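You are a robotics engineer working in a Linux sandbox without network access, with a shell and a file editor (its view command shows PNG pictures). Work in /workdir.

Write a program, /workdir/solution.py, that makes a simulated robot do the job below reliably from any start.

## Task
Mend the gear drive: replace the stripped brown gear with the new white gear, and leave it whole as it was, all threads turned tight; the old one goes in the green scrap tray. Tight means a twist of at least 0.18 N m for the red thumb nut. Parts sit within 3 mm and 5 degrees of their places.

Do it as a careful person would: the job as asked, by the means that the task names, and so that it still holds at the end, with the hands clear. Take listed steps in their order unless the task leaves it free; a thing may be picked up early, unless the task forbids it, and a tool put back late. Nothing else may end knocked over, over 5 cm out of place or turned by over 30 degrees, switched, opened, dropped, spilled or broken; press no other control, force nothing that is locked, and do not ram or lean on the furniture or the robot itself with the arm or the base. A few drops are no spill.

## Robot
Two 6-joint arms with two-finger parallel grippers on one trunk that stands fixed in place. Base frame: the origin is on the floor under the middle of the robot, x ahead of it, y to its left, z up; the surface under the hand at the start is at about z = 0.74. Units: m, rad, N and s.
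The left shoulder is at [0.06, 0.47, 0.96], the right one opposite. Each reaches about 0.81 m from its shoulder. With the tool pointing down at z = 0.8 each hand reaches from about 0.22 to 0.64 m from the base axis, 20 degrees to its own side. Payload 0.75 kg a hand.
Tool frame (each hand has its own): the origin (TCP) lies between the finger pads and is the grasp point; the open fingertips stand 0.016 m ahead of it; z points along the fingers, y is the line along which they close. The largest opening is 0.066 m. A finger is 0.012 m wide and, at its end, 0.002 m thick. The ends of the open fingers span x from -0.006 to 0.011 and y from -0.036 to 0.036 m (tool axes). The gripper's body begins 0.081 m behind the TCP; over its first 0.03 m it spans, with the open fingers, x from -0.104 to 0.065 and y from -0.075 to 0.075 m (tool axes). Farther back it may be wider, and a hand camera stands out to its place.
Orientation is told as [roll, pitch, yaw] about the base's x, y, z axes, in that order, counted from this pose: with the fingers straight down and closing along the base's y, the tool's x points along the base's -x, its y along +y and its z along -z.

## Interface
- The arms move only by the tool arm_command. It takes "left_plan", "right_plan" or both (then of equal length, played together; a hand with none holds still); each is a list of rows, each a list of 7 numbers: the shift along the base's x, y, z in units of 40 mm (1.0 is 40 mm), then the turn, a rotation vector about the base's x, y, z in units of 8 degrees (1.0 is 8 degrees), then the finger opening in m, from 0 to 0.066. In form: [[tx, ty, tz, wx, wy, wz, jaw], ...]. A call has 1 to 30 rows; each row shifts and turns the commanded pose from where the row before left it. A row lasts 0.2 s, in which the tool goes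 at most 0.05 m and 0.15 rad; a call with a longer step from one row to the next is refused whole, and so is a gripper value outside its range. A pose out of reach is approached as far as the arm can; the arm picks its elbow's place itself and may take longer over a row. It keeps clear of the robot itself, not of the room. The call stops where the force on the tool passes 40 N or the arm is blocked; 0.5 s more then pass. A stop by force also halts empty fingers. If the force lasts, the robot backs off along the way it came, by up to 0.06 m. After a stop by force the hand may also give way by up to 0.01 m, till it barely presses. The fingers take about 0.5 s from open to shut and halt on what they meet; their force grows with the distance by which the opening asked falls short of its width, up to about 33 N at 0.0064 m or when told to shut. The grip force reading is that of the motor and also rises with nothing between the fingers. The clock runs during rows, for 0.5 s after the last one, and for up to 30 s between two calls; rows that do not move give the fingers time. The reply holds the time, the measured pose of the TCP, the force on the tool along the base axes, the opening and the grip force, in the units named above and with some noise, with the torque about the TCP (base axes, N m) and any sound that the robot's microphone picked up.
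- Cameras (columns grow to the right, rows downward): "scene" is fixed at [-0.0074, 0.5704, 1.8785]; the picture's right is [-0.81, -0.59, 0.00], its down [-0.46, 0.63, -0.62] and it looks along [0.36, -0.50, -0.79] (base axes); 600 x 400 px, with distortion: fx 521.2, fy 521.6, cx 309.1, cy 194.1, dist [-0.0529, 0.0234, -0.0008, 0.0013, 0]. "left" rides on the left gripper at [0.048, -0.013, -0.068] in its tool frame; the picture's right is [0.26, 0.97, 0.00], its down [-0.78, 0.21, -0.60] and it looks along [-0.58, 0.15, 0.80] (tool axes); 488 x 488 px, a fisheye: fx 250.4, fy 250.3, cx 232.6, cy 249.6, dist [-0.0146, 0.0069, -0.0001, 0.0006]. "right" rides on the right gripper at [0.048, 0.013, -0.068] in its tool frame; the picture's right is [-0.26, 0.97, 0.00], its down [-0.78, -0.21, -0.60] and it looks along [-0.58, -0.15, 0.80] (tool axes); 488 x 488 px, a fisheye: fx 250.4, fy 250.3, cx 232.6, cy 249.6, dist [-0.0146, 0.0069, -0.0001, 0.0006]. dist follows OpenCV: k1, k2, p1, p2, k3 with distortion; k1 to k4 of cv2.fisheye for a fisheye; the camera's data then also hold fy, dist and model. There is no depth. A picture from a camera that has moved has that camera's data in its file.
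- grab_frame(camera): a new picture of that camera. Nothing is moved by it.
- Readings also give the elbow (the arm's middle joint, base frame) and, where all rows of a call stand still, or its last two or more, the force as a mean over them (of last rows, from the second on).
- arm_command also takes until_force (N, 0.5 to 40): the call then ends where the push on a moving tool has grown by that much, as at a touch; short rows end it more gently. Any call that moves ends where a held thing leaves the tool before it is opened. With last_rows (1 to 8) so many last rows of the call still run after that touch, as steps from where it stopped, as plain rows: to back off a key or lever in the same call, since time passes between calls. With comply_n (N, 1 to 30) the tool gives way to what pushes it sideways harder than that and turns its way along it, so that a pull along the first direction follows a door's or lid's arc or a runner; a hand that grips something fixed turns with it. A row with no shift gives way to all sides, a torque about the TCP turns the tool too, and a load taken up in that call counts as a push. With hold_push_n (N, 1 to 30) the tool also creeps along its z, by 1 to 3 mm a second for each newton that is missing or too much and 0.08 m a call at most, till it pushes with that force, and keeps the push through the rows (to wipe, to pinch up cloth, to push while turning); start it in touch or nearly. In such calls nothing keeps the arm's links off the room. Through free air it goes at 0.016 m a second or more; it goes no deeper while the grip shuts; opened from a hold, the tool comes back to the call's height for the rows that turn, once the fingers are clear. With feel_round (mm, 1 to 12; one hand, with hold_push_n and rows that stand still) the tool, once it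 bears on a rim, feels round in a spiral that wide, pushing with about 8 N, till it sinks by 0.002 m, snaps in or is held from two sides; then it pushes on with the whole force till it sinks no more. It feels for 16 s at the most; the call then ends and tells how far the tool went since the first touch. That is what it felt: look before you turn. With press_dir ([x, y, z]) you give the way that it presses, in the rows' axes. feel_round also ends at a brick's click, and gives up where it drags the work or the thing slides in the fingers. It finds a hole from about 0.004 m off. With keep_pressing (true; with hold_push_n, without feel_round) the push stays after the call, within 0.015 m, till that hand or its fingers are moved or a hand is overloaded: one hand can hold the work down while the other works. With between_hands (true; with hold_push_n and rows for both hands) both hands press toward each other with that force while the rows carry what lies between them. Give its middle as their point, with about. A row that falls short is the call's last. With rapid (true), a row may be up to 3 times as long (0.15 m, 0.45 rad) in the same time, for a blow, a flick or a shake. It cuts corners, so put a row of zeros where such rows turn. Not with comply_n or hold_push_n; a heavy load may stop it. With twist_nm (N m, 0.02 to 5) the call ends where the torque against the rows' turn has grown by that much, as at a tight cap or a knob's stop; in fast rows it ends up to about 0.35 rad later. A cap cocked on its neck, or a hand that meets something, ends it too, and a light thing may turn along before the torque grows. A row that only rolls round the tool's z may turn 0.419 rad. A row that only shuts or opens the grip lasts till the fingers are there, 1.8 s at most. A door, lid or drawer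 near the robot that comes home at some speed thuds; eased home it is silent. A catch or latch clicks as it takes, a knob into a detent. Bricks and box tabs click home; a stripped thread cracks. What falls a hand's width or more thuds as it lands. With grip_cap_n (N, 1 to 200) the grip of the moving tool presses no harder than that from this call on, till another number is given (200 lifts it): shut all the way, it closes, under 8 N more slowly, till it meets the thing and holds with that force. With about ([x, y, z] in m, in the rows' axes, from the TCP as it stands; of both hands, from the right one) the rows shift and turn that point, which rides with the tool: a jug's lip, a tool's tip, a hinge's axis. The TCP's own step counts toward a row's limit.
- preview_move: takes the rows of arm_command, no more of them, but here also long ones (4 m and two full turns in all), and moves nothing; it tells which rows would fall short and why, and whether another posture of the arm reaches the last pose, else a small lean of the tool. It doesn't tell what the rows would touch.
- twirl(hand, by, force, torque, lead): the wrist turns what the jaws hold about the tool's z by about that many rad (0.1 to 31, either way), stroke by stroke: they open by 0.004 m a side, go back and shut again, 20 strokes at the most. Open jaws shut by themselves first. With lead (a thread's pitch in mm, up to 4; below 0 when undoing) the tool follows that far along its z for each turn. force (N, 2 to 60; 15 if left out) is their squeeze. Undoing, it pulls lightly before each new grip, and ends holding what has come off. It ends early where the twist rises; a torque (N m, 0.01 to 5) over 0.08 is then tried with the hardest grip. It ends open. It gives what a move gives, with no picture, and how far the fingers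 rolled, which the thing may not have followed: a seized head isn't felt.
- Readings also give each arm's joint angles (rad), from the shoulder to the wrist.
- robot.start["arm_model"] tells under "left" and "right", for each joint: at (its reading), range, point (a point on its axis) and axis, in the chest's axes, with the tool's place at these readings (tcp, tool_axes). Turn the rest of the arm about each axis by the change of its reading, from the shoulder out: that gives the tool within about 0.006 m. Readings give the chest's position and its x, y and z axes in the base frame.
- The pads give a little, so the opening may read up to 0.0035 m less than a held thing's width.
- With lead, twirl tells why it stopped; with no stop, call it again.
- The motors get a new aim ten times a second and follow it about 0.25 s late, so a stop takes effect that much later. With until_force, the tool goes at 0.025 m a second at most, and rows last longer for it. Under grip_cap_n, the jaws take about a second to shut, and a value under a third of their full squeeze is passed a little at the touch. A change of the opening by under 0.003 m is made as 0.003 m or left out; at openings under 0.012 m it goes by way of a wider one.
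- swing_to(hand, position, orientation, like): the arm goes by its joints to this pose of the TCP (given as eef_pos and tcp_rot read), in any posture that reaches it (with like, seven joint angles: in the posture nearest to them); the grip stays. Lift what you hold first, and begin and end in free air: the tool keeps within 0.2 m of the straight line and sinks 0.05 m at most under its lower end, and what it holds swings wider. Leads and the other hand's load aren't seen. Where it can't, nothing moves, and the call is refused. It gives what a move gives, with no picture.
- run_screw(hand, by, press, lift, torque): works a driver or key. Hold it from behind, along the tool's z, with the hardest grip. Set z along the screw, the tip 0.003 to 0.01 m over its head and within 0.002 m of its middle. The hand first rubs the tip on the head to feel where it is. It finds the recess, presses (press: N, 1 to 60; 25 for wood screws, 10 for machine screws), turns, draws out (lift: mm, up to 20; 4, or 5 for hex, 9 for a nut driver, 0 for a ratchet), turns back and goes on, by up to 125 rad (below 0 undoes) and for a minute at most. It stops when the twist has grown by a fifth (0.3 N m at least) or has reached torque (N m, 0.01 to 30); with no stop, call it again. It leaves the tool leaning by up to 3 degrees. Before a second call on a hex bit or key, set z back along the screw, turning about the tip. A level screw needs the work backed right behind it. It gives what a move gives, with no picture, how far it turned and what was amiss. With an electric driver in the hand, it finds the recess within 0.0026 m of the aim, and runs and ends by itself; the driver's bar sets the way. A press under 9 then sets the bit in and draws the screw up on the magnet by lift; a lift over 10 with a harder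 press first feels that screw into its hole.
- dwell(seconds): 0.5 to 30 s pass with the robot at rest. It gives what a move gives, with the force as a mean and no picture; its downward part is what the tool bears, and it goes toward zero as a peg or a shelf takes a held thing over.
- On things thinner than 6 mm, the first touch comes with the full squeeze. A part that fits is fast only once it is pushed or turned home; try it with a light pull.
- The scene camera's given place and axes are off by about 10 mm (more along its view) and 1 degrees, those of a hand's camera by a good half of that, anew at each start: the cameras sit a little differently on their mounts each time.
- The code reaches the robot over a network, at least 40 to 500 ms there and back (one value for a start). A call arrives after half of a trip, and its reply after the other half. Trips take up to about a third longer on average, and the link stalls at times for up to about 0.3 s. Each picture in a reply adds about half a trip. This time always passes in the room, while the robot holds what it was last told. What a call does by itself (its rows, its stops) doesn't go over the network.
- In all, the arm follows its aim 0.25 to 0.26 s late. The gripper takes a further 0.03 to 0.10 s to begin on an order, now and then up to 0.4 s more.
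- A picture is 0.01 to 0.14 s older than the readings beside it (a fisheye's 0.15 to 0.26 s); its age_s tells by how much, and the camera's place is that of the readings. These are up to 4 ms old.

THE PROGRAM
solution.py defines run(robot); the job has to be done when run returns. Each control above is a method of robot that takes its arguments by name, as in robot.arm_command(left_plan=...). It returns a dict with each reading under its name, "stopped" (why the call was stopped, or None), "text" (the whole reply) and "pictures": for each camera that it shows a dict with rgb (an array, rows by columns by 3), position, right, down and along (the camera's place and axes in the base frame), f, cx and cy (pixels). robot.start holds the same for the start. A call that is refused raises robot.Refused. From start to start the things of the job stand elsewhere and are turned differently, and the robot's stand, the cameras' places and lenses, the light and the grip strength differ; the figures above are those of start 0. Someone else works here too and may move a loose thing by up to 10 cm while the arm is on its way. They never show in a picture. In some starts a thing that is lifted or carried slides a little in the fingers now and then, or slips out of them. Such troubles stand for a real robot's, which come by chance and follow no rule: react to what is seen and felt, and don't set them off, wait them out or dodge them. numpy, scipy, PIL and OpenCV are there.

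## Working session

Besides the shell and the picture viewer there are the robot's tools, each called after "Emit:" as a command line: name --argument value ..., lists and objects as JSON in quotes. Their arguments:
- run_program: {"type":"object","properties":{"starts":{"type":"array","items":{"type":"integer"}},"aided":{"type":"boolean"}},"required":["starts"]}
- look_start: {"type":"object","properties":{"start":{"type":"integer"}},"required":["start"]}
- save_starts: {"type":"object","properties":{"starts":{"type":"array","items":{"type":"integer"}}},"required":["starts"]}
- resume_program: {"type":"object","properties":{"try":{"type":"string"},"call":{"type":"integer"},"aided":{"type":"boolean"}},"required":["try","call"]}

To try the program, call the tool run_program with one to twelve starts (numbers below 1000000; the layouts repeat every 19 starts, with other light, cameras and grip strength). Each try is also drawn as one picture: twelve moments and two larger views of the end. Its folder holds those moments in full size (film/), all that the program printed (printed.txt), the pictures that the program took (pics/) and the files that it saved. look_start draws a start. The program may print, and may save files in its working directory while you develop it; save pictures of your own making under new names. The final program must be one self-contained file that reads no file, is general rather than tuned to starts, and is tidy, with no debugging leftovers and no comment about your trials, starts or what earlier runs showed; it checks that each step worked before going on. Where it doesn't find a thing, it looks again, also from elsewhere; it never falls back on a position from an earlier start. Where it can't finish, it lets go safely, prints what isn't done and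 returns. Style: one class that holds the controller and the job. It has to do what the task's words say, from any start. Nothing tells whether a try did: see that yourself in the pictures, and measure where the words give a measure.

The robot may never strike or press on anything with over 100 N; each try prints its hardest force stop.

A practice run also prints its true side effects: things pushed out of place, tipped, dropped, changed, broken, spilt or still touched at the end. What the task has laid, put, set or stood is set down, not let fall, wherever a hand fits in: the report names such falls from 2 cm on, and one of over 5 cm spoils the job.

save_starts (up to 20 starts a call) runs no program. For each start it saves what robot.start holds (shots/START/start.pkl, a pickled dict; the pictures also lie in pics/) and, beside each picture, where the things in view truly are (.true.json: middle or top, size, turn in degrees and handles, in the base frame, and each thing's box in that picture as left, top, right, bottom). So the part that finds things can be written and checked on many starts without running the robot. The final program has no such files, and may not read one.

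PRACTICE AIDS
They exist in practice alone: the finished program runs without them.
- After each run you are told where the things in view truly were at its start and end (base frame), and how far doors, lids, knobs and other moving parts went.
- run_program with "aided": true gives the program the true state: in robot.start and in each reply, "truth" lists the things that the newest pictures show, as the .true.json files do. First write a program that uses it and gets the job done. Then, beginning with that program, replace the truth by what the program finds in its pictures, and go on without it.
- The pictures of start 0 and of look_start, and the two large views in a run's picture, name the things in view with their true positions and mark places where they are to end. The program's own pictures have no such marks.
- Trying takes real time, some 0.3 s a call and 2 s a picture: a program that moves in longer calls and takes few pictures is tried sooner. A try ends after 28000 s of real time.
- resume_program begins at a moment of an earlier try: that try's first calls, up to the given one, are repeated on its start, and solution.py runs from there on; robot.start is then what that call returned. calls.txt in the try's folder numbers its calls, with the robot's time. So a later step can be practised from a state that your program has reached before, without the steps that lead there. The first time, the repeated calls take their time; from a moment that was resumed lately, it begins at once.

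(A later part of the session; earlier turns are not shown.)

```bash
cd /workdir && sed -n 420,830p core.py
```

```text
    def forget(self, part):
        if part in self.things():
            self.last_seen[part] = self.things()[part]
        self.seated.discard(part)
        self.loose.pop(part, None)

    @staticmethod
    def cells(points):
        index = np.clip(np.rint((points[..., :2] - MAP_CORNER) / CELL).astype(int), 0, np.subtract(MAP_SHAPE, 1))
        return index[..., 0], index[..., 1]

    def heights(self, without=None, clutter=CLUTTER_HEIGHT):
        """A map of how high the table, the things (lost ones where they were last) and all other clutter stand."""
        heights = self.table() + clutter * ndimage.binary_opening(self.covered & ~self.bare, np.ones((4, 4)))
        for name, pose in {**self.last_seen, **self.things()}.items():
            if name not in (without, self.held):
                cloud = apply(pose, CLOUDS[name])
                np.maximum.at(heights, self.cells(cloud), cloud[:, 2])
        return ndimage.grey_dilation(heights, size=(3, 3))

    def floor(self, point):
        """The height of what a part stands on at this place: the drive's plate, the tray's floor or the table."""
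        for name in {"base", "tray"} & set(self.things()):
            pose, corners = self.things()[name], SOLIDS[name][0].corners
            local = apply(inverse(pose), point)
            if ((corners.min(0) < local) & (local < corners.max(0)))[:2].all():
                return pose[2, 3] + corners[:, 2].max()
        return self.table()

    def gripper_cloud(self, hand, opening):
        finger = FINGER.cloud + [0, opening / 2, 0]
        return np.vstack([finger, finger * [1, -1, 1], GRIPPER_BODY.cloud, apply(self.mount(hand), CAMERA_BODY.cloud)])

    def moving_cloud(self):
        """Points of the gripper and of what it holds, in the tool's frame."""
        if not self.held:
            return self.gripper_cloud(self.hand, self.jaw[self.hand])
        return np.vstack([self.gripper_cloud(self.hand, self.pinch.width), apply(self.grip, CLOUDS[self.held])])

    def clearance(self, heights, pose, cloud):
        points = apply(pose, cloud)
        return (points[:, 2] - heights[self.cells(points)]).min()

    def clear_of(self, pose, margin):
        """The pose, raised till the hand and its load are that far over everything."""
        return raised(pose, max(0, margin - self.clearance(self.heights(), pose, self.moving_cloud())))

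    # ------------------------------------------------------------ motion
    def call(self, control, **arguments):
        try:
            self.reply = getattr(self.robot, control)(**arguments)
        except self.robot.Refused as refusal:
            raise Mishap(f"a call was refused ({refusal})") from None
        if self.held and self.reply[self.hand + "_grip_width"] < 0.6 * self.pinch.width:
            part, self.held = self.held, None
            self.last_seen[part] = self.laid_flat(part, self.tool() @ self.grip)
            raise Mishap(f"the {NAMES[part]} left the fingers")
        return self.reply["stopped"]

    def play(self, steps, rest=0, **options):
        plan = [[*(step[:3] / 0.04).tolist(), *(np.degrees(step[3:]) / 8).tolist(), float(self.jaw[self.hand])]
                for step in list(steps) + [np.zeros(6)] * rest]
        return self.call("arm_command", **{self.hand + "_plan": plan}, **options)

    def follow(self, path, rest=2, **options):
        """Takes the tool through these poses, with each joint's aim led by its sag and its friction play."""
        hand = self.hand
        joints, offsets, lag = self.read_joints(hand), self.offsets(hand), self.lag[hand]
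        start, aim, rows = joints, self.forward(hand, joints + JOINT_SAG + lag)[0], []
        for pose in path:
            following, miss = self.solve(hand, pose, joints + offsets)
            if miss > 1e-3:
                raise Mishap(f"the way is out of the {hand} arm's reach")
            change = following - offsets - joints
            lag = lag + np.clip(np.abs(change) / 0.0012, 0, 1) ** 2 * (np.sign(change) * JOINT_PLAY - lag)
            count = int(1 + np.abs(change[:3]).max() / JOINT_STRIDE)
            for _ in range(count):
                joints, before = joints + change / count, aim
                aim = self.forward(hand, joints + JOINT_SAG + lag)[0]
                rows.append(difference(aim, before))
        self.lag[hand] = np.zeros(6)
        for first in range(0, len(rows), 28):
            stopped = self.play(rows[first:first + 28], rest if first + 28 >= len(rows) else 0, **options)
            if stopped:
                return stopped
        reached = self.read_joints(hand)
        self.lag[hand] = np.where((reached - start) * lag > 0.002 * JOINT_PLAY, lag,
                                  np.clip(joints + lag - reached, -JOINT_PLAY, JOINT_PLAY))
        return None

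    @staticmethod
    def straight(start, goal, stride):
        way = difference(goal, start)
        count = int(1 + max(length(way[:3]) / stride, length(way[3:]) / 0.08))
        return [moved(start, way * (index + 1) / count) for index in range(count)]

    def move(self, goal, stride=0.02, **options):
        return self.follow(self.straight(self.tool(), goal, stride), **options)

    def settle(self, goal, near, tries=6):
        """Corrects till the tool is that near the goal; twice as much is allowed in height."""
        for _ in range(tries):
            tool = self.tool()
            error = difference(goal, tool)
            error[2] *= abs(error[2]) > 2 * near
            if max(length(error[:3]), length(error[3:]) * 0.05) < near:
                return
            if self.move(moved(tool, 0.8 * error)):
                raise Mishap("the hand met something")
        if length(difference(goal, self.tool())[:3]) > 0.005:
            raise Mishap("the hand is held off its place")

    def descend(self, stages, **options):
        """Comes down by these poses. The joints keep their direction, so each stage mends the last one's error."""
        for stage in stages:
            if self.tool()[2, 3] > stage[2, 3] + 0.001:
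                if self.move(self.within_reach(self.hand, stage), stride=0.008, **options):
                    return False
        return True

    def travel(self, goal, margin=0.012):
        """Goes to a pose in free air, no higher on the way than it takes to clear everything."""
        hand, start = self.hand, self.tool()
        goal = self.within_reach(hand, goal)
        first, last = self.read_joints(hand) + self.offsets(hand), self.posture(hand, goal)
        if last is None:
            raise Mishap(f"a place is out of the {hand} arm's reach")
        count = int(1 + max(length(goal[:3, 3] - start[:3, 3]) / 0.03, np.abs(last - first).max() / 0.22))
        way = []
        for share in np.linspace(0, 1, 3 * count + 1):
            pose = self.forward(hand, first + share * (last - first))[0]
            way.append(frame(start[:3, 3] + share * (goal[:3, 3] - start[:3, 3]), pose[:3, :3]))
        heights, cloud = np.maximum(self.heights(), self.table() + CRUISE_HEIGHT), self.moving_cloud()
        lacks = [margin - self.clearance(heights, pose, cloud) for pose in way]
        level = max([pose[2, 3] + lack for pose, lack in zip(way, lacks) if lack > 0], default=0)
        way = [self.within_reach(hand, raised(pose, max(0, level - pose[2, 3]))) for pose in way[::3]]
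        path = way[1:]
        if level > start[2, 3]:
            path = self.straight(start, way[0], 0.02) + way
        if level > goal[2, 3]:
            path = path + way[-1:] + self.straight(way[-1], goal, 0.02)
        if self.follow(path, rapid=True):
            raise Mishap("the hand met something")

    def set_jaw(self, opening):
        if opening != self.jaw[self.hand]:
            self.jaw[self.hand] = opening
            self.play([], 1)
        return self.reply[self.hand + "_grip_width"]

    def withdraw(self, hand):
        """Takes a hand to its own side, clear of the work and of the other hand."""
        if hand not in self.resting:
            self.hand, shoulder = hand, self.arm[hand]["shoulder"]
            self.travel(frame(shoulder * [1, 0.85, 1] + [0.25, 0, 0.02], pointing(0)), margin=0.03)
            self.resting.add(hand)

    def use(self, hand):
        self.withdraw(HANDS[1 - HANDS.index(hand)])
        self.resting.discard(hand)
        self.hand = hand

    # ------------------------------------------------------------ pictures
    @staticmethod
    def told_camera(picture):
        axes = np.c_[picture["right"], picture["down"], picture["along"]]
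        return frame(picture["position"], Rotation.from_matrix(axes).as_matrix())

    def view_of(self, hand, picture):
        return dict(picture, hand=hand, joints=self.read_joints(hand), jaw=self.reply[hand + "_grip_width"],
                    image=cv2.GaussianBlur(picture["rgb"].astype(np.float32), (0, 0), 0.6))

    def look(self):
        view = self.snap()
        if self.hand in self.calibrated:
            self.map_table(view)
        return view

    def snap(self):
        return self.view_of(self.hand, self.robot.grab_frame(camera=self.hand)["pictures"][self.hand])

    def look_at(self, hand, target, distance, roll=0.0, ahead=0.0, aside=0.0):
        """Points a hand at the target from that far, leaning ahead and aside as seen from its shoulder."""
        self.use(hand)
        self.set_jaw(OPEN)
        bearing = self.bearing(hand, target)
        for extra in sorted(np.arange(-0.5, 0.91, 0.1), key=abs):
            rotation = turn((0, 0, bearing)) @ turn((aside, -ahead - extra, 0)) @ pointing(roll)
            pose = self.clear_of(frame(target - distance * rotation[:, 2], rotation), 0.025)
            if self.strain(hand, pose) < 1:
                self.travel(pose)
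                return self.look()
        raise Mishap(f"a place is out of the {hand} hand's sight")

    def camera(self, view):
        return self.tool(view) @ self.mount(view["hand"])

    @staticmethod
    def project(view, points):
        """Pixels of points given in a hand camera's frame."""
        radius = np.hypot(points[..., 0], points[..., 1]) + 1e-12
        angle = np.arctan2(radius, points[..., 2])
        scale = angle * np.polyval([*view["dist"][::-1], 1], angle ** 2) / radius
        return points[..., :2] * scale[..., None] * [view["f"], view["fy"]] + [view["cx"], view["cy"]]

    def rays(self, view, pixels):
        """Directions, in the base frame, in which these pixels look."""
        flat = (np.asarray(pixels) - [view["cx"], view["cy"]]) / [view["f"], view["fy"]]
        bent = np.linalg.norm(flat, axis=-1, keepdims=True) + 1e-12
        angle = bent / np.polyval([*view["dist"][::-1], 1], bent ** 2)
        return np.concatenate([flat / bent * np.sin(angle), np.cos(angle)], -1) @ self.camera(view)[:3, :3].T

    def on_level(self, view, pixels, height):
        """Where the rays of these pixels come down to that height."""
        eye, rays = self.camera(view)[:3, 3], self.rays(view, pixels)
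        return eye + rays * (height - eye[2]) / np.minimum(rays[..., 2:], -0.05)

    def in_camera(self, view):
        """The pose of each known thing in a view's camera frame."""
        to_camera = inverse(self.camera(view))
        poses = {name: to_camera @ pose for name, pose in self.things().items()}
        if self.held:
            poses[self.held] = inverse(self.mount(view["hand"])) @ self.grip
        return poses

    def finger_frames(self, view):
        to_camera = inverse(self.mount(view["hand"]))
        return [to_camera @ frame((0, side * view["jaw"] / 2, 0), np.diag([1, side, 1])) for side in (1, -1)]

    def visible(self, view, points, things):
        """Which points (camera frame) lie in the picture and behind neither a finger nor a thing."""
        pixels = self.project(view, points)
        height, width = view["image"].shape[:2]
        seen = (pixels > 6).all(1) & (pixels < [width - 7, height - 7]).all(1)
        seen &= np.arctan2(np.hypot(*points[:, :2].T), points[:, 2]) < 1.05
        bodies = [(FINGER, pose, 0.001) for pose in self.finger_frames(view)]
        bodies += [(body, pose, -0.0004) for name, pose in things.items() for body in SOLIDS[name]]
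        for body, pose, margin in bodies:
            to_body = inverse(pose)
            seen &= ~behind(body, to_body[:3, 3], apply(to_body, points), margin)
        return seen

    def shadow(self, view, bodies, grow):
        """The pixels that these pairs of a solid and its pose (camera frame) take up."""
        mask = np.zeros(view["image"].shape[:2], np.uint8)
        for body, pose in bodies:
            points = apply(pose, body.cloud)
            points = points[points[:, 2] > 0.35 * np.hypot(points[:, 0], points[:, 1])]
            if len(points) > 2:
                fill_hull(mask, self.project(view, points))
        return cv2.dilate(mask, np.ones((2 * grow + 1,) * 2, np.uint8)) > 0

    def blind(self, view):
        """The pixels that show the gripper, or nothing."""
        if "blind" not in view:
            rows, columns = np.indices(view["image"].shape[:2])
            across, down = (columns - view["cx"]) / view["f"], (rows - view["cy"]) / view["fy"]
            view["blind"] = (self.shadow(view, [(FINGER, pose) for pose in self.finger_frames(view)], 4)
                             | (np.hypot(across, down) > 1.0) | (down > 0.35))
        return view["blind"]

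    def taken(self, view, names):
        """The pixels that these known things take up."""
        poses = self.in_camera(view)
        return self.shadow(view, [(body, poses[name]) for name in names if name in poses for body in SOLIDS[name]], 3)

    def colours(self, view):
        """For the table and each part, which pixels have its colour, judged against the table's own."""
        if "colours" in view:
            return view["colours"]
        smooth = cv2.GaussianBlur(view["image"], (0, 0), 0.8).transpose(2, 0, 1)
        (red, green, blue), clipped = np.log(smooth + 4), smooth > 250
        # Clipped channels are guessed from the others, so that wood in glare does not pass for white.
        glare = clipped[1] & ~clipped[2] & (cv2.blur(smooth[1], (61, 61)) > 235)
        green = np.where(glare, np.maximum(green, blue + 0.2), green)
        red = np.where(clipped[0], np.maximum(red, green + 0.65 * (green - blue)), red)
        tones, seen = np.stack([red - blue, green - (red + blue) / 2, green], -1), ~self.blind(view)
        warm = seen & (abs(tones[..., 0] - 0.37) < 0.2) & (abs(tones[..., 1] - 0.04) < 0.07) & (green > 4)
        usual = np.median(tones[warm], 0) if warm.sum() > 500 else np.array([0.37, 0.04, 5.1])
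        wood = (warm & (abs(tones - usual) < [0.1, 0.05, 0.8]).all(2)).astype(np.float32)
        shrunk = cv2.resize(np.dstack([(tones - usual) * wood[..., None], wood]).astype(np.float32), (61, 61),
                            interpolation=cv2.INTER_AREA)
        local = cv2.resize(cv2.GaussianBlur(shrunk, (0, 0), 4), wood.shape[::-1])
        warmth, tint, light = (tones - usual - local[..., :3] / (local[..., 3:] + 0.02)).transpose(2, 0, 1)
        grey = (warmth < -0.12) & (warmth > -0.5) & (abs(tint) < 0.12)
        masks = {"table": (warmth > -0.12) & (warmth < 0.22) & (abs(tint) < 0.07) & (light > -1.0),
                 "nut": (warmth > 0.3) & (tint < -0.2), "bridge": (warmth < -0.55) & (abs(tint) < 0.2),
                 "tray": (tint > 0.18) & (warmth < -0.05), "brown": (warmth > 0.25) & (abs(tint) < 0.2),
                 "black": (light < -0.45) & (warmth > -0.55) & (warmth < 0.1) & (abs(tint) < 0.15),
                 "white": grey & (light > -0.45)}
        view["colours"], view["warmth"] = {name: mask & seen for name, mask in masks.items()}, warmth
        return view["colours"]

    def part_mask(self, view, part):
        """The pixels that may show a part. The white gear is told from the steel base by its warmer tone."""
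        mask, kernel = self.colours(view)[part], np.ones((3, 3))
        if part == "black":
            mask = mask & ~self.taken(view, ["bridge"]) | ndimage.binary_opening(mask, iterations=12)
        if part == "white":
            steel = mask & self.taken(view, ["base"])
            if steel.any():
                mask = mask & ~(steel & (view["warmth"] < np.percentile(view["warmth"][steel], 25) + 0.09))
        mask = cv2.morphologyEx(mask.astype(np.uint8), cv2.MORPH_OPEN, kernel, iterations=1 + (part == "white"))
        mask = cv2.morphologyEx(mask, cv2.MORPH_CLOSE, kernel, iterations=2)
        if part in ("white", "tray"):
            for contour in cv2.findContours(mask, cv2.RETR_EXTERNAL, cv2.CHAIN_APPROX_SIMPLE)[0]:
                if len(contour) > 2 and (part == "tray" or cv2.contourArea(contour) < 0.05 * mask.size):
                    fill_hull(mask, contour[:, 0])
        return mask

    def map_table(self, view):
        """Notes which cells of the table the view shows bare, and which covered."""
        index = np.moveaxis(np.indices(MAP_SHAPE), 0, -1)
        points = apply(inverse(self.camera(view)), np.dstack([MAP_CORNER + CELL * index, np.full(MAP_SHAPE, self.table())]))
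        pixels = self.project(view, points)
        hidden = self.blind(view) | self.taken(view, SOLIDS)
        hidden[[0, -1]] = hidden[:, [0, -1]] = True
        seen = (sample(hidden.astype(np.uint8), pixels) == 0) & (np.linalg.norm(points, axis=2) < 0.42)
        wood = sample(cv2.erode(self.colours(view)["table"].astype(np.uint8), np.ones((2, 2))), pixels) > 0
        self.bare |= seen & wood
        self.covered = np.where(seen, ~wood, self.covered)

    # ------------------------------------------------------------ fitting edges
    def linearise(self, view, pose, edges):
        """Pixels, normals and roughness of edge samples, and how a twist of the pose moves them along the normals."""
        points = apply(pose, edges[:, :3])
        pixels = self.project(view, points)
        slope = np.stack([self.project(view, points + 1e-5 * axis) - pixels for axis in pose[:3, :3].T], -1) / 1e-5
        tangent = np.einsum("nij,nj->ni", slope, edges[:, 3:6])
        scale = np.linalg.norm(tangent, axis=1) + 1e-9
        normal = tangent[:, ::-1] * [-1, 1] / scale[:, None]
        push = np.einsum("ni,nij->nj", normal, slope)
        return pixels, normal, scale * edges[:, 6], np.c_[push, np.cross(edges[:, :3], push)]

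    @staticmethod
    def edge_peaks(image, pixels, normal, rough, reach):
        """Offsets along the normals, and the strength of the edge that peaks at each (0 for none)."""
        offsets = np.arange(-reach - 0.5, reach + 0.51, 0.5)
        grid = pixels[:, None] + offsets[None, :, None] * normal[:, None]
        across = (normal * np.maximum(0.5, 0.7 * rough)[:, None])[:, None]
        along = (normal[:, ::-1] * [1, -1] * np.maximum(1.2, 1.1 * rough)[:, None])[:, None]
        step = sum(sample(image, grid + side * along + across) - sample(image, grid + side * along - across)
                   for side in (-1, -0.5, 0, 0.5, 1)) / 5
        slope = np.linalg.norm(step, axis=2)
        before, here, after = slope[:, :-2], slope[:, 1:-1], slope[:, 2:]
        peak = (here >= before) & (here > after)
        shift = 0.25 * (before - after) / np.minimum(before - 2 * here + after, -1e-6)
        return offsets[1:-1] + peak * shift, peak * here ** 2 / (here ** 2 + (8 + rough[:, None]) ** 2)

    def likely_twists(self, view, pose, doubt, edges, count):
        """The few of many random twists of a pose that bring most edge samples near edges of the picture."""
        pixels, normal, rough, slope = self.linearise(view, pose, edges)
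        spread = np.sqrt(np.einsum("ni,ij,nj->n", slope, doubt, slope).mean())
        reach = min(40, int(3 * spread) + 3)
        offsets, strength = self.edge_peaks(view["image"], pixels, normal, rough, reach)
        grid = np.arange(-reach, reach + 0.1, 0.5)
        nearness = np.exp(-0.5 * ((grid[:, None] - offsets[:, None]) / max(1.0, spread / 4)) ** 2)
        field = (strength[:, None] * nearness).max(2)
        random = np.random.default_rng(0).multivariate_normal(np.zeros(6), 1.5 * doubt, 3000)
        cells = np.clip(np.rint(2 * (random @ slope.T + reach)).astype(int), 0, len(grid) - 1)
        merit = field[np.arange(len(edges)), cells].sum(1)
        return [np.zeros(6), *random[np.argsort(-merit)[:count - 1]]], spread / 2

    def fit(self, view, pose, doubt, edges, twists, spread):
        """Fits edge samples to the picture, near a pose (camera frame) with this covariance, from each twist.

        Gives the best twist, the share of samples that lie on an edge, and the fit's normal equations."""
        image, weight = view["image"], np.linalg.inv(doubt)
        best = None
        for twist in twists:
            for width in np.geomspace(np.clip(spread, 1.2, 8), 0.8, 7):
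                pixels, normal, rough, slope = self.linearise(view, pose @ nudge(twist), edges)
                widths = np.hypot(width, 0.35 * rough)
                offsets, strength = self.edge_peaks(image, pixels, normal, rough, int(2.5 * widths.max()) + 1)
                match = strength * np.exp(-0.5 * (offsets / widths[:, None]) ** 2)
                pick = np.arange(len(edges)), match.argmax(1)
                trust = strength[pick] / (1 + (offsets[pick] / widths) ** 2) ** 2 / np.maximum(widths, 1.0) ** 2
                matrix, vector = slope.T @ (trust[:, None] * slope), slope.T @ (trust * offsets[pick])
                step = np.linalg.solve(matrix + weight, vector - weight @ twist)
                twist, vector = twist + step, vector - matrix @ step
            merit = match[pick].sum() - 0.25 * twist @ weight @ twist
            if best is None or merit > best[0]:
                best = merit, twist, match[pick].mean(), matrix, vector
        return best[1:]

    @staticmethod
    def outline(part, pose):
        """A part's edge samples, with the flanks of its drums as a camera at the pose's origin sees them."""
        eye, edges = inverse(pose)[:2, 3], [EDGES[part]]
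        for radius, low, high, teeth in DRUMS.get(part, ()):
            radius += 0.7 * teeth
            if length(eye) > 1.5 * radius:
                for angle in np.arctan2(eye[1], eye[0]) + np.array([1, -1]) * np.arccos(radius / length(eye)):
                    x, y = radius * np.cos(angle), radius * np.sin(angle)
                    edges.append(line((x, y, low), (x, y, high), int(1 + (high - low) / 0.003)))
        return np.vstack(edges)

    def fit_shown(self, view, pose, doubt, edges_at, starts):
        """Fits the edge samples that show at a pose, then those that show where that leads.

        Gives the pose, the share and the normal equations, or None where too little shows."""
        twist = np.zeros(6)
        for first in (True, False):
            edges = edges_at(pose @ nudge(twist))
            if len(edges) < 15:
                return None
            begin = self.likely_twists(view, pose, doubt, edges, starts) if first else ([twist], 1.5)
            twist, *quality = self.fit(view, pose, doubt, edges, *begin)
        self.note(self.what, view, pose @ nudge(twist), edges, quality[0], pose)
        return pose @ nudge(twist), *quality
```

```bash
cd /workdir && sed -n 830,1240p core.py
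```

```text
        return pose @ nudge(twist), *quality

    def fit_part(self, view, part, pose, doubt, starts=6):
        """Fits a part from a pose in the camera's frame. Gives its pose there, the share and the information."""
        things, self.what = self.in_camera(view), part

        def edges_at(place):
            edges = self.outline(part, place)
            return edges[self.visible(view, apply(place, edges[:, :3]), {**things, part: place})]

        found, share, matrix, _ = self.fit_shown(view, pose, doubt, edges_at, starts) or (pose, 0, np.zeros((6, 6)), 0)
        return found, share, np.linalg.solve(np.eye(6) + matrix @ VIEW_NOISE, matrix)

    def note(self, *a):
        pass

    # ------------------------------------------------------------ calibration
    def calibrate_mount(self, view):
        """Finds the camera's place on its gripper from the outlines of the open fingers."""
        finger = FINGER_EDGES + [0, view["jaw"] / 2, 0, 0, 0, 0, 0]
        edges = np.vstack([finger, finger * [1, -1, 1, -1, 1, -1, 1]])
        to_camera = inverse(self.told_mount[view["hand"]])
        shade = np.log(cv2.GaussianBlur(view["image"].mean(2), (0, 0), 1.5) + 10)
        normal, shift = self.linearise(view, to_camera, edges)[1], np.zeros(3)
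        for step, count in ((0.002, 8), (0.0005, 4)):
            shifts = shift + step * np.stack(np.meshgrid(*[np.arange(-count, count + 1)] * 3), -1).reshape(-1, 3)
            pixels = self.project(view, apply(to_camera, edges[None, :, :3] + shifts[:, None]))
            contrast = sample(shade, pixels - 3 * normal) - sample(shade, pixels + 3 * normal)
            shift = shifts[np.clip(contrast, -0.8, 0.8).mean(1).argmax()]
        doubt = np.diag(np.array([0.002] * 3 + [0.008] * 3) ** 2)
        self.what = "fingers"
        pose, share, matrix, vector = self.fit_shown(view, to_camera @ frame(shift), doubt, lambda _: edges, 1)
        if share > 0.6:
            self.add_sighting(view, "fingers", pose, matrix, vector)
        return share > 0.6

    def predict(self, hand, joints, what):
        """The pose of the drive or the fingers in the camera, and its slope by the unknowns."""
        first, slope = 12 * HANDS.index(hand), np.zeros((6, len(self.state)))
        tool, jacobian = self.forward(hand, joints + self.offsets(hand))
        camera = tool @ self.mount(hand)
        thing = self.drive() if what == "drive" else tool

        def carried(motion, origin):
            spin = motion[3:].T
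            return np.vstack([motion[:3] + np.cross(spin, thing[:3, 3] - origin).T, spin.T])

        slope[:, first + 6:first + 12] = -carried(np.kron(np.eye(2), tool[:3, :3]), camera[:3, 3])
        if what == "drive":
            slope[:, first:first + 6] = -carried(jacobian, tool[:3, 3])
            slope[[0, 1, 2, 5], [24, 25, 26, 27]] = 1
        return inverse(camera) @ thing, np.kron(np.eye(2), thing[:3, :3].T) @ slope

    def add_sighting(self, view, what, pose, matrix, vector):
        """Adds a fitted pose to the evidence, and solves for all unknowns again."""
        soften = np.linalg.inv(np.eye(6) + matrix @ VIEW_NOISE)
        self.sightings.append((view["hand"], view["joints"], what, pose, soften @ matrix, soften @ vector))
        for _ in range(1 if view["hand"] in self.calibrated else 3):
            total, pull = self.prior_weight.copy(), self.prior_weight @ (self.prior - self.state)
            for hand, joints, kind, seen, weight, lean in self.sightings:
                expected, slope = self.predict(hand, joints, kind)
                total += slope.T @ weight @ slope
                pull += slope.T @ (lean - weight @ twist_of(inverse(seen) @ expected))
            self.covariance = np.linalg.inv(total)
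            self.state = self.state + self.covariance @ pull

    def fit_drive(self, view, pose, doubt, starts):
        edges = np.vstack([EDGES["base"]] + [EDGES[part] + [*SEATS[part], 0, 0, 0, 0] for part in ("bridge", "nut")
                                             if part in self.seated and (part != "nut" or self.nut_rise == 0)])
        things, self.what = self.in_camera(view), "drive"

        def edges_at(place):
            shift = place @ inverse(things["base"])
            shown = self.visible(view, apply(place, edges[:, :3]), {
                name: other if name == self.held else shift @ other for name, other in things.items()})
            return edges[shown & (shown.sum() >= 40)]

        return self.fit_shown(view, pose, doubt, edges_at, starts) or (pose, 0.0, None, None)

    def sight_drive(self, view):
        """Fits the drive in a view and, where that holds, learns from it."""
        pose, slope = self.predict(view["hand"], view["joints"], "drive")
        doubt = slope @ self.covariance @ slope.T + 4 * VIEW_NOISE
        found, share, *equations = self.fit_drive(view, pose, doubt, 6)
        if share > 0.55:
            self.add_sighting(view, "drive", found, *equations)
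        return share > 0.55

    def drive_guesses(self, view):
        """Poses of the drive that would put its red nut on a blue bar of the bridge's size."""
        level = TABLE_Z + BASE_HEIGHT
        reds, blues = self.colours(view)["nut"], self.colours(view)["bridge"]
        count, labels = cv2.connectedComponents(cv2.dilate((reds | blues).astype(np.uint8), np.ones((3, 3))))
        guesses = []
        for label in range(1, count):
            red, blue = (np.argwhere(mask & (labels == label))[:, ::-1] for mask in (reds, blues))
            if len(red) < 25 or len(blue) < len(red):
                continue
            nut = self.on_level(view, red, level + 0.055)[:, :2]
            bar = self.on_level(view, blue, level + 0.04)[:, :2]
            spreads, axes = np.linalg.eigh(np.cov(bar.T))
            if 0.003 < nut.std(0).mean() < 0.012 and 0.015 < np.sqrt(spreads[1]) < 0.06:
                for along in (axes[:, 1], -axes[:, 1]):
                    guesses.append(upright(*(nut.mean(0) + SHAFT_Y * along), level, np.arctan2(-along[0], along[1])))
        return guesses

    def lock_on_drive(self, hand, near):
        """Finds the drive from above with a hand that is not calibrated yet."""
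        view = self.look_at(hand, np.r_[near[:2], TABLE_Z + BASE_HEIGHT], 0.17, roll=-self.bearing(hand, near) / 2)
        to_camera, fits = inverse(self.camera(view)), []
        for guess in self.drive_guesses(view):
            if length(guess[:2, 3] - near[:2]) > 0.15:
                continue
            doubt = doubt_of(guess, [0.003, 0.003, 0.01, 0.05, 0.05, 0.06], guess[:3, 3] + [0, 0, 0.055])
            fits.append((*self.fit_drive(view, to_camera @ guess, doubt, 12), guess))
        found, share, matrix, vector, guess = max(fits, key=lambda fit: fit[1], default=[0] * 5)
        if share < 0.6:
            return False
        if not self.calibrated:
            self.prior[[24, 25, 27]] = self.state[[24, 25, 27]] = *guess[:2, 3], np.arctan2(guess[1, 0], guess[0, 0])
        self.add_sighting(view, "drive", found, matrix, vector)
        return True

    def survey(self, hand, places):
        """Calibrates a hand by looking at the drive from all round, and maps the table meanwhile."""
        if not any(self.attempt(self.lock_on_drive, hand, place) for place in places):
            raise Unfinished("the gear drive was not found")
        views = []
        for stance in SURVEY_STANCES:
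            view = self.attempt(self.look_at, hand, self.drive()[:3, 3], *stance)
            if view and self.sight_drive(view):
                views.append(view)
            if len(views) == 5:
                break
        if len(views) < 3:
            raise Unfinished(f"the {hand} hand could not be calibrated on the drive")
        self.calibrated.add(hand)
        for view in views:
            self.map_table(view)

    def sweep(self, near):
        """Places spread over the work area, the nearest first."""
        places = [np.array([x, y, TABLE_Z]) for x in (0.33, 0.53) for y in (-0.3, -0.1, 0.1, 0.3)]
        return [np.r_[near[:2], TABLE_Z]] + sorted(places, key=lambda place: length(place[:2] - near[:2]))

    def prepare(self):
        """Calibrates both hands, and makes sure of the tray and the new gear before anything is taken apart."""
        places = self.sweep(WORK_MIDDLE)
        for hand in HANDS:
            others = (self.attempt(self.look_at, hand, place, 0.2) for place in places)
            views = chain([self.view_of(hand, self.robot.start["pictures"][hand])], others)
            if not any(view and self.calibrate_mount(view) for view in views):
                raise Unfinished(f"the {hand} camera does not show its fingers")
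        for hand in HANDS:
            self.survey(hand, places)
            places = [self.drive()[:3, 3] + [0, aside, 0] for aside in (0, 0.04, -0.04)]
        for part in ("tray", "white"):
            self.search(part)

    # ------------------------------------------------------------ finding loose things
    def candidates(self, view, part):
        """Places where the view shows a patch of the part's colour and about its size, each with how odd its size is."""
        count, labels, stats, middles = cv2.connectedComponentsWithStats(self.part_mask(view, part))
        eye, heights = self.camera(view)[:3, 3], self.heights(part, clutter=0)
        usual = {"bridge": 0.004, "tray": 0.01}.get(part, 2.2 * RADII[part] ** 2)
        ground = self.colours(view)["table"] | self.colours(view)["tray"] | self.taken(view, SOLIDS)
        found = [(apply(pose, MIDDLES[part]), 0) for pose in self.standing_gears(view)] if part == "white" else []
        for label in range(1, count):
            ray = self.on_level(view, middles[label], self.table() + np.arange(0.1, -0.002, -0.002)[:, None])
            place = ray[max(0, np.argmax(ray[:, 2] < heights[self.cells(ray)] + 0.001) - 8)]
            area = stats[label, cv2.CC_STAT_AREA]
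            size = area * (length(place - eye) / view["f"]) ** 2 / usual
            if area > 40 and 0.25 < size < 2.5:
                near = ndimage.distance_transform_edt(labels != label)
                if np.mean(ground[(near > 3) & (near < 9)]) > 0.6:
                    found.append((place, abs(np.log(size))))
        return [(place, odd) for place, odd in found if length(place[:2] - WORK_MIDDLE) < WORK_RADIUS]

    def close_up(self, view, part, place):
        """A small pinhole picture round a place: its camera, the part's patch in it and each pixel's weight."""
        eye = self.camera(view)[:3, 3]
        along = (place - eye) / length(place - eye)
        camera = frame(eye, Rotation.align_vectors([along], [[0, 0, 1]])[0].as_matrix())
        focus = 32 * length(place - eye) / (RADII[part] + 0.025)
        grid = np.dstack([*np.meshgrid(*[np.arange(64) - 31.5] * 2), np.full((64, 64), focus)])
        pixels = self.project(view, grid @ camera[:3, :3].T @ self.camera(view)[:3, :3])
        patch = sample(self.part_mask(view, part) * np.float32(1), pixels) > 0.5
        labels = ndimage.label(ndimage.binary_dilation(patch))[0]
        nearby = np.hypot(grid[..., 0], grid[..., 1]) < 32 * RADII[part] / (RADII[part] + 0.025)
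        sizes = np.bincount(labels[nearby & patch], minlength=1)
        patch &= (sizes > 0.1 * sizes.max())[np.minimum(labels, len(sizes) - 1)] & (labels < len(sizes))
        hidden = sample(self.taken(view, set(SOLIDS) - {part}) * np.float32(1), pixels)
        weight = np.where(patch, 1, (1 - 0.7 * hidden) * (1 - sample(self.blind(view) * np.float32(1), pixels)))
        return inverse(camera), focus, patch, weight

    @staticmethod
    def overlap(part, pose, close_ups):
        """How well the part's silhouette in this pose covers its patches: intersection over union."""
        total = 0
        for to_camera, focus, patch, weight in close_ups:
            drawn, seen = np.zeros((64, 64), np.uint8), to_camera @ pose
            for body in SOLIDS[part]:
                points = apply(seen, body.corners)
                fill_hull(drawn, points[:, :2] / np.maximum(points[:, 2:], 0.01) * focus + 31.5)
            both = np.count_nonzero(drawn & patch)
            total += both / (np.vdot(weight, drawn) + np.count_nonzero(patch) - both + 10)
        return total / len(close_ups)

    def toothiness(self, view, pose):
        """How much of the picture's contrast round the white gear's rim, from 0 to 1, has the beat of its teeth."""
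        radius, *faces, _ = CLUSTER[1]
        place, shares = inverse(self.camera(view)) @ pose, [0]
        for height in faces:
            points = apply(place, circle(radius, height, 8 * CLUSTER_TEETH)[:, :3])
            shown = self.visible(view, points, {**self.in_camera(view), "white": place}).reshape(-1, 32).all(1)
            shades = sample(view["image"].mean(2), self.project(view, points).reshape(-1, 32, 2))[shown]
            power = np.abs(np.fft.rfft(shades)[:, 1:]) ** 2
            shares.append((power[:, 3] / (power.sum(1) + 2000)).sum() / max(4, len(shades)))
        return max(shares)

    def standing_gears(self, view):
        """Poses in which the white gear stands on the drive or, either way up, on the table, by its ring of teeth."""
        (radius, low, high, _), top, cell = CLUSTER[1], CLUSTER[2][2], 0.0008
        x, y = np.mgrid[-35:36, -35:36] * cell
        ring = np.exp(1j * CLUSTER_TEETH * np.arctan2(y, x) - ((np.hypot(x, y) - radius) / 0.001) ** 2)
        shade = view["image"].mean(2)
        detail = np.clip(shade - cv2.GaussianBlur(shade, (0, 0), 3), -15, 15)
        others = ndimage.binary_opening(self.colours(view)["brown"] | self.colours(view)["black"], iterations=4)
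        detail[ndimage.binary_dilation(others, iterations=8) | self.blind(view) | self.taken(view, ["black", "brown"])] = 0
        for level, flip, face in ((0, 0, high), (BASE_HEIGHT, 0, high), (top, np.pi, -low)):
            middle = self.on_level(view, (view["cx"], 0.7 * view["cy"]), self.table() + level + face)
            grid = middle + cell * np.dstack([*np.mgrid[-250:250, -250:250], np.zeros((500, 500))])
            flat = sample(detail, self.project(view, apply(inverse(self.camera(view)), grid)))
            beat = np.abs(signal.fftconvolve(flat, ring, "same"))
            pose = frame(grid[np.unravel_index(beat.argmax(), beat.shape)] - [0, 0, face], turn((flip, 0, 0)))
            if self.toothiness(view, pose) > 0.25:
                yield pose

    @staticmethod
    def triangulate(close_ups, place):
        """The point nearest to the rays through the middles of the patches."""
        total, pull = 0.01 * np.eye(3), 0.01 * place
        for to_camera, focus, patch, _ in close_ups:
            if patch.any():
                camera = inverse(to_camera)
                ray = camera[:3, :3] @ np.r_[np.argwhere(patch).mean(0)[::-1] - 31.5, focus]
                across = np.eye(3) - np.outer(ray, ray) / (ray @ ray)
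                total, pull = total + across, pull + across @ camera[:3, 3]
        return np.linalg.solve(total, pull)

    def likely_poses(self, part, close_ups, place):
        """The poses, of all ways that the part can lie, whose silhouettes fit best."""
        steps = np.arange(0, 2 * np.pi, np.pi / 12)
        if part in DRUMS:
            angles = [(yaw, 0, tilt) for tilt in steps[:13] for yaw in steps[::1 if np.sin(tilt) > 0.1 else 24]]
        else:
            angles = list(product(steps[:12], *([[0], [0]] if part == "tray" else [(0, 0.4, -0.4), steps[::2]])))
        poses = [frame(place, rotation) @ frame(-MIDDLES[part])
                 for rotation in Rotation.from_euler("ZXY", angles).as_matrix()]
        poses.sort(key=lambda pose: -self.overlap(part, pose, close_ups))
        chosen = []
        for pose in poses:
            if len(chosen) < 7 and all(pose[:3, 2] @ other[:3, 2] < 0.9 for other in chosen):
                chosen.append(pose)
        random, spread = np.random.default_rng(0), np.array([0.004] * 3 + [0.2 * (part != "tray")] * 2 + [0.2])
        for pose in chosen:
            best, middle = self.overlap(part, pose, close_ups), pose @ frame(MIDDLES[part])
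            for scale in np.geomspace(1, 0.08, 250):
                trial = moved(middle, scale * spread * random.normal(size=6) * (random.random(6) < 0.5))
                score = self.overlap(part, trial @ frame(-MIDDLES[part]), close_ups)
                if score > best:
                    best, middle = score, trial
            yield middle @ frame(-MIDDLES[part])

    def fit_views(self, views, part, pose, spread):
        """Fits a part to one view after the other. Gives its pose and the mean share."""
        doubt, shares = doubt_of(pose, spread, apply(pose, MIDDLES[part])), []
        for view in views:
            camera = self.camera(view)
            found, share, information = self.fit_part(view, part, inverse(camera) @ pose, doubt + VIEW_NOISE, 4)
            pose, doubt = camera @ found, np.linalg.inv(np.linalg.inv(doubt) + information)
            shares.append(share)
        return pose, np.mean(shares)

    def laid_flat(self, part, pose):
        """The pose turned onto the side that is most nearly down, and set on the floor under it."""
        down, middle = -pose[2, :3], apply(pose, MIDDLES[part])
        side = down * (abs(down) == abs(down).max())
        if part in DRUMS and not side[2]:
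            side = down * [1, 1, 0]
        rotation = pose[:3, :3] @ Rotation.align_vectors([down], [side])[0].as_matrix()
        pose = frame(middle, rotation) @ frame(-MIDDLES[part])
        return raised(pose, self.floor(middle) - apply(pose, CLOUDS[part])[:, 2].min())

    def likeness(self, views, part, pose, close_ups):
        """How well a pose explains the part's colour. The white gear, which has little, has to show its teeth."""
        overlap = self.overlap(part, pose, close_ups)
        if part != "white":
            return overlap
        return max(overlap, 0.8) if max(self.toothiness(view, pose) for view in views) > 0.22 else overlap - 0.3

    def hypotheses(self, views, part, close_ups, place):
        """The poses worth fitting for a part near a place, each with how far it may be off."""
        if part in SEATS and length(self.seat(part)[:2, 3] - place[:2]) < 0.03:
            yield self.seat(part), ON_SHAFT
        for flip in (0, np.pi) if part in DRUMS else ():
            yield self.laid_flat(part, frame(place, turn((flip, 0, 0)))), RESTING
        if part == "white":
            yield from ((pose, RESTING) for view in views for pose in self.standing_gears(view))
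        poses = list(self.likely_poses(part, close_ups, place))
        enough = max(0.45, max(self.overlap(part, pose, close_ups) for pose in poses) - 0.12)
        for pose in poses:
            if self.overlap(part, pose, close_ups) > enough:
                if part != "tray":
                    yield pose, ANYHOW
                flat = self.laid_flat(part, pose)
                if length(difference(flat, pose)[3:]) < 0.35 and abs(flat[2, 3] - pose[2, 3]) < 0.015:
                    yield flat, RESTING

    def recognise(self, views, part, place):
        """The part's pose from close views of a place, or None if it isn't there."""
        for _ in range(2):
            close_ups = [self.close_up(view, part, place) for view in views]
            place = self.triangulate(close_ups, place)
        heights, results = self.heights(part), []
        for start, spread in self.hypotheses(views, part, close_ups, place):
            found, share = self.fit_views(views, part, start, spread)
            likeness = self.likeness(views, part, found, close_ups)
            afloat = max(0, self.clearance(heights, found, CLOUDS[part]) - 0.002)
            sunk = max(0, self.table() - 0.002 - apply(found, CLOUDS[part])[:, 2].min())
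            merit = likeness + share - 20 * (afloat + sunk) + 0.1 * (spread is not ANYHOW) + 0.01 * found[2, 2]
            self.tell(part, found, likeness, share, merit)
            results.append((merit, found))
        merit, pose = max(results, key=lambda result: result[0], default=(0, None))
        return pose if merit > 1.25 else None

    def tell(self, *a):
        pass

    def note_found(self, part, pose):
        """Notes that a part was found on its seat or lying loose. Like ends are told apart by how it last lay."""
        if part in SEATS and tilt_of(pose) < 0.15:
            offset = pose[:3, 3] - apply(self.drive(), SEATS[part])
            if length(offset[:2]) < 0.0035 and abs(offset[2]) < (0.011 if part == "nut" else 0.005):
                self.seated.add(part)
                if part == "nut":
                    self.nut_rise = float(np.clip(offset[2], 0, THREAD))
                return
        if part in LIKE_ENDS and pose[:3, LIKE_ENDS[part]] @ self.last_seen[part][:3, LIKE_ENDS[part]] < 0:
            half_turn = turn(np.pi * np.eye(3)[LIKE_ENDS[part] - 2])
            pose = pose @ frame(MIDDLES[part], half_turn) @ frame(-MIDDLES[part])
        self.loose[part] = pose
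        footprint = np.zeros(MAP_SHAPE, bool)
        footprint[self.cells(apply(pose, CLOUDS[part]))] = True
        self.covered &= ndimage.distance_transform_edt(~footprint) * CELL > 0.015

    def study(self, part, place):
        """Looks at a place from two sides, and notes the part if it lies there."""
        hand, distance = self.nearest_hand(place), 0.06 + 1.2 * RADII[part]
        views = [self.look_at(hand, place, distance, side * 0.7, 0.05, side * 0.22) for side in (1, -1)]
        pose = self.recognise(views, part, place)
        if pose is not None:
            self.note_found(part, pose)
            for view in views:
                self.map_table(view)
        return pose is not None

    def search(self, part):
        """Looks for a part, first where it was last seen and then all over the work area."""
        self.forget(part)
        near, tried = self.last_seen.get(part, self.drive())[:3, 3], []
        for target in self.sweep(near):
            view = self.attempt(self.look_at, self.nearest_hand(target), target, 0.22)
            found = self.candidates(view, part) if view else []
            for place, _ in sorted(found, key=lambda one: length(one[0] - near) + 0.1 * one[1])[:3]:
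                if sum(length(place - other) < 0.03 for other in tried) < 2:
                    tried.append(place)
                    if self.attempt(self.study, part, place):
                        return
        raise Unfinished(f"the {NAMES[part]} was not found")

    def shows(self, view, part):
        """Whether a view shows a part where it is thought to be. If so, the pose of a loose one is refined."""
        pose = self.things()[part]
        spread = ON_SHAFT if part in self.seated else RESTING if tilt_of(pose) < 0.03 else ANYHOW
        found, share = self.fit_views([view], part, pose, spread)
        likeness = self.likeness([view], part, found, [self.close_up(view, part, apply(found, MIDDLES[part]))])
        self.tell(part, found, likeness, share, None)
        there = share > 0.35 and share + likeness > 1.15
        if part in self.seated:
            return there and length(found[:3, 3] - pose[:3, 3]) < 0.004
        if there:
            self.loose[part] = found
        return there

    def confirm(self, view, part):
        """Makes sure of a part's place by this view or, as the arm may have been swaying, by a later one."""
        if not self.shows(view, part):
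            self.call("dwell", seconds=0.5)
            if not self.shows(self.look(), part):
                self.forget(part)
                raise Mishap(f"the {NAMES[part]} is not where it was expected")

    def check_grip(self, view):
        """Finds how the part sits in the fingers, if it has slid or swung there."""
        part, point, mount, tool = self.held, self.pinch.point, self.mount(self.hand), self.tool(view)
        pivot, results = frame(apply(self.grip, point)), []
        close_ups = [self.close_up(view, part, apply(tool @ self.grip, MIDDLES[part]))]
        for swing in (0, 0.2, -0.2, 0.4, -0.4, 0.6, -0.6, 0.8, -0.8):
            start = pivot @ nudge(np.array([0, 0, 0, 0, swing, 0])) @ inverse(pivot) @ self.grip
            doubt = doubt_of(start, IN_HAND + [0.002 * (swing != 0), 0, 0, 0, 0, 0], pivot[:3, 3])
```

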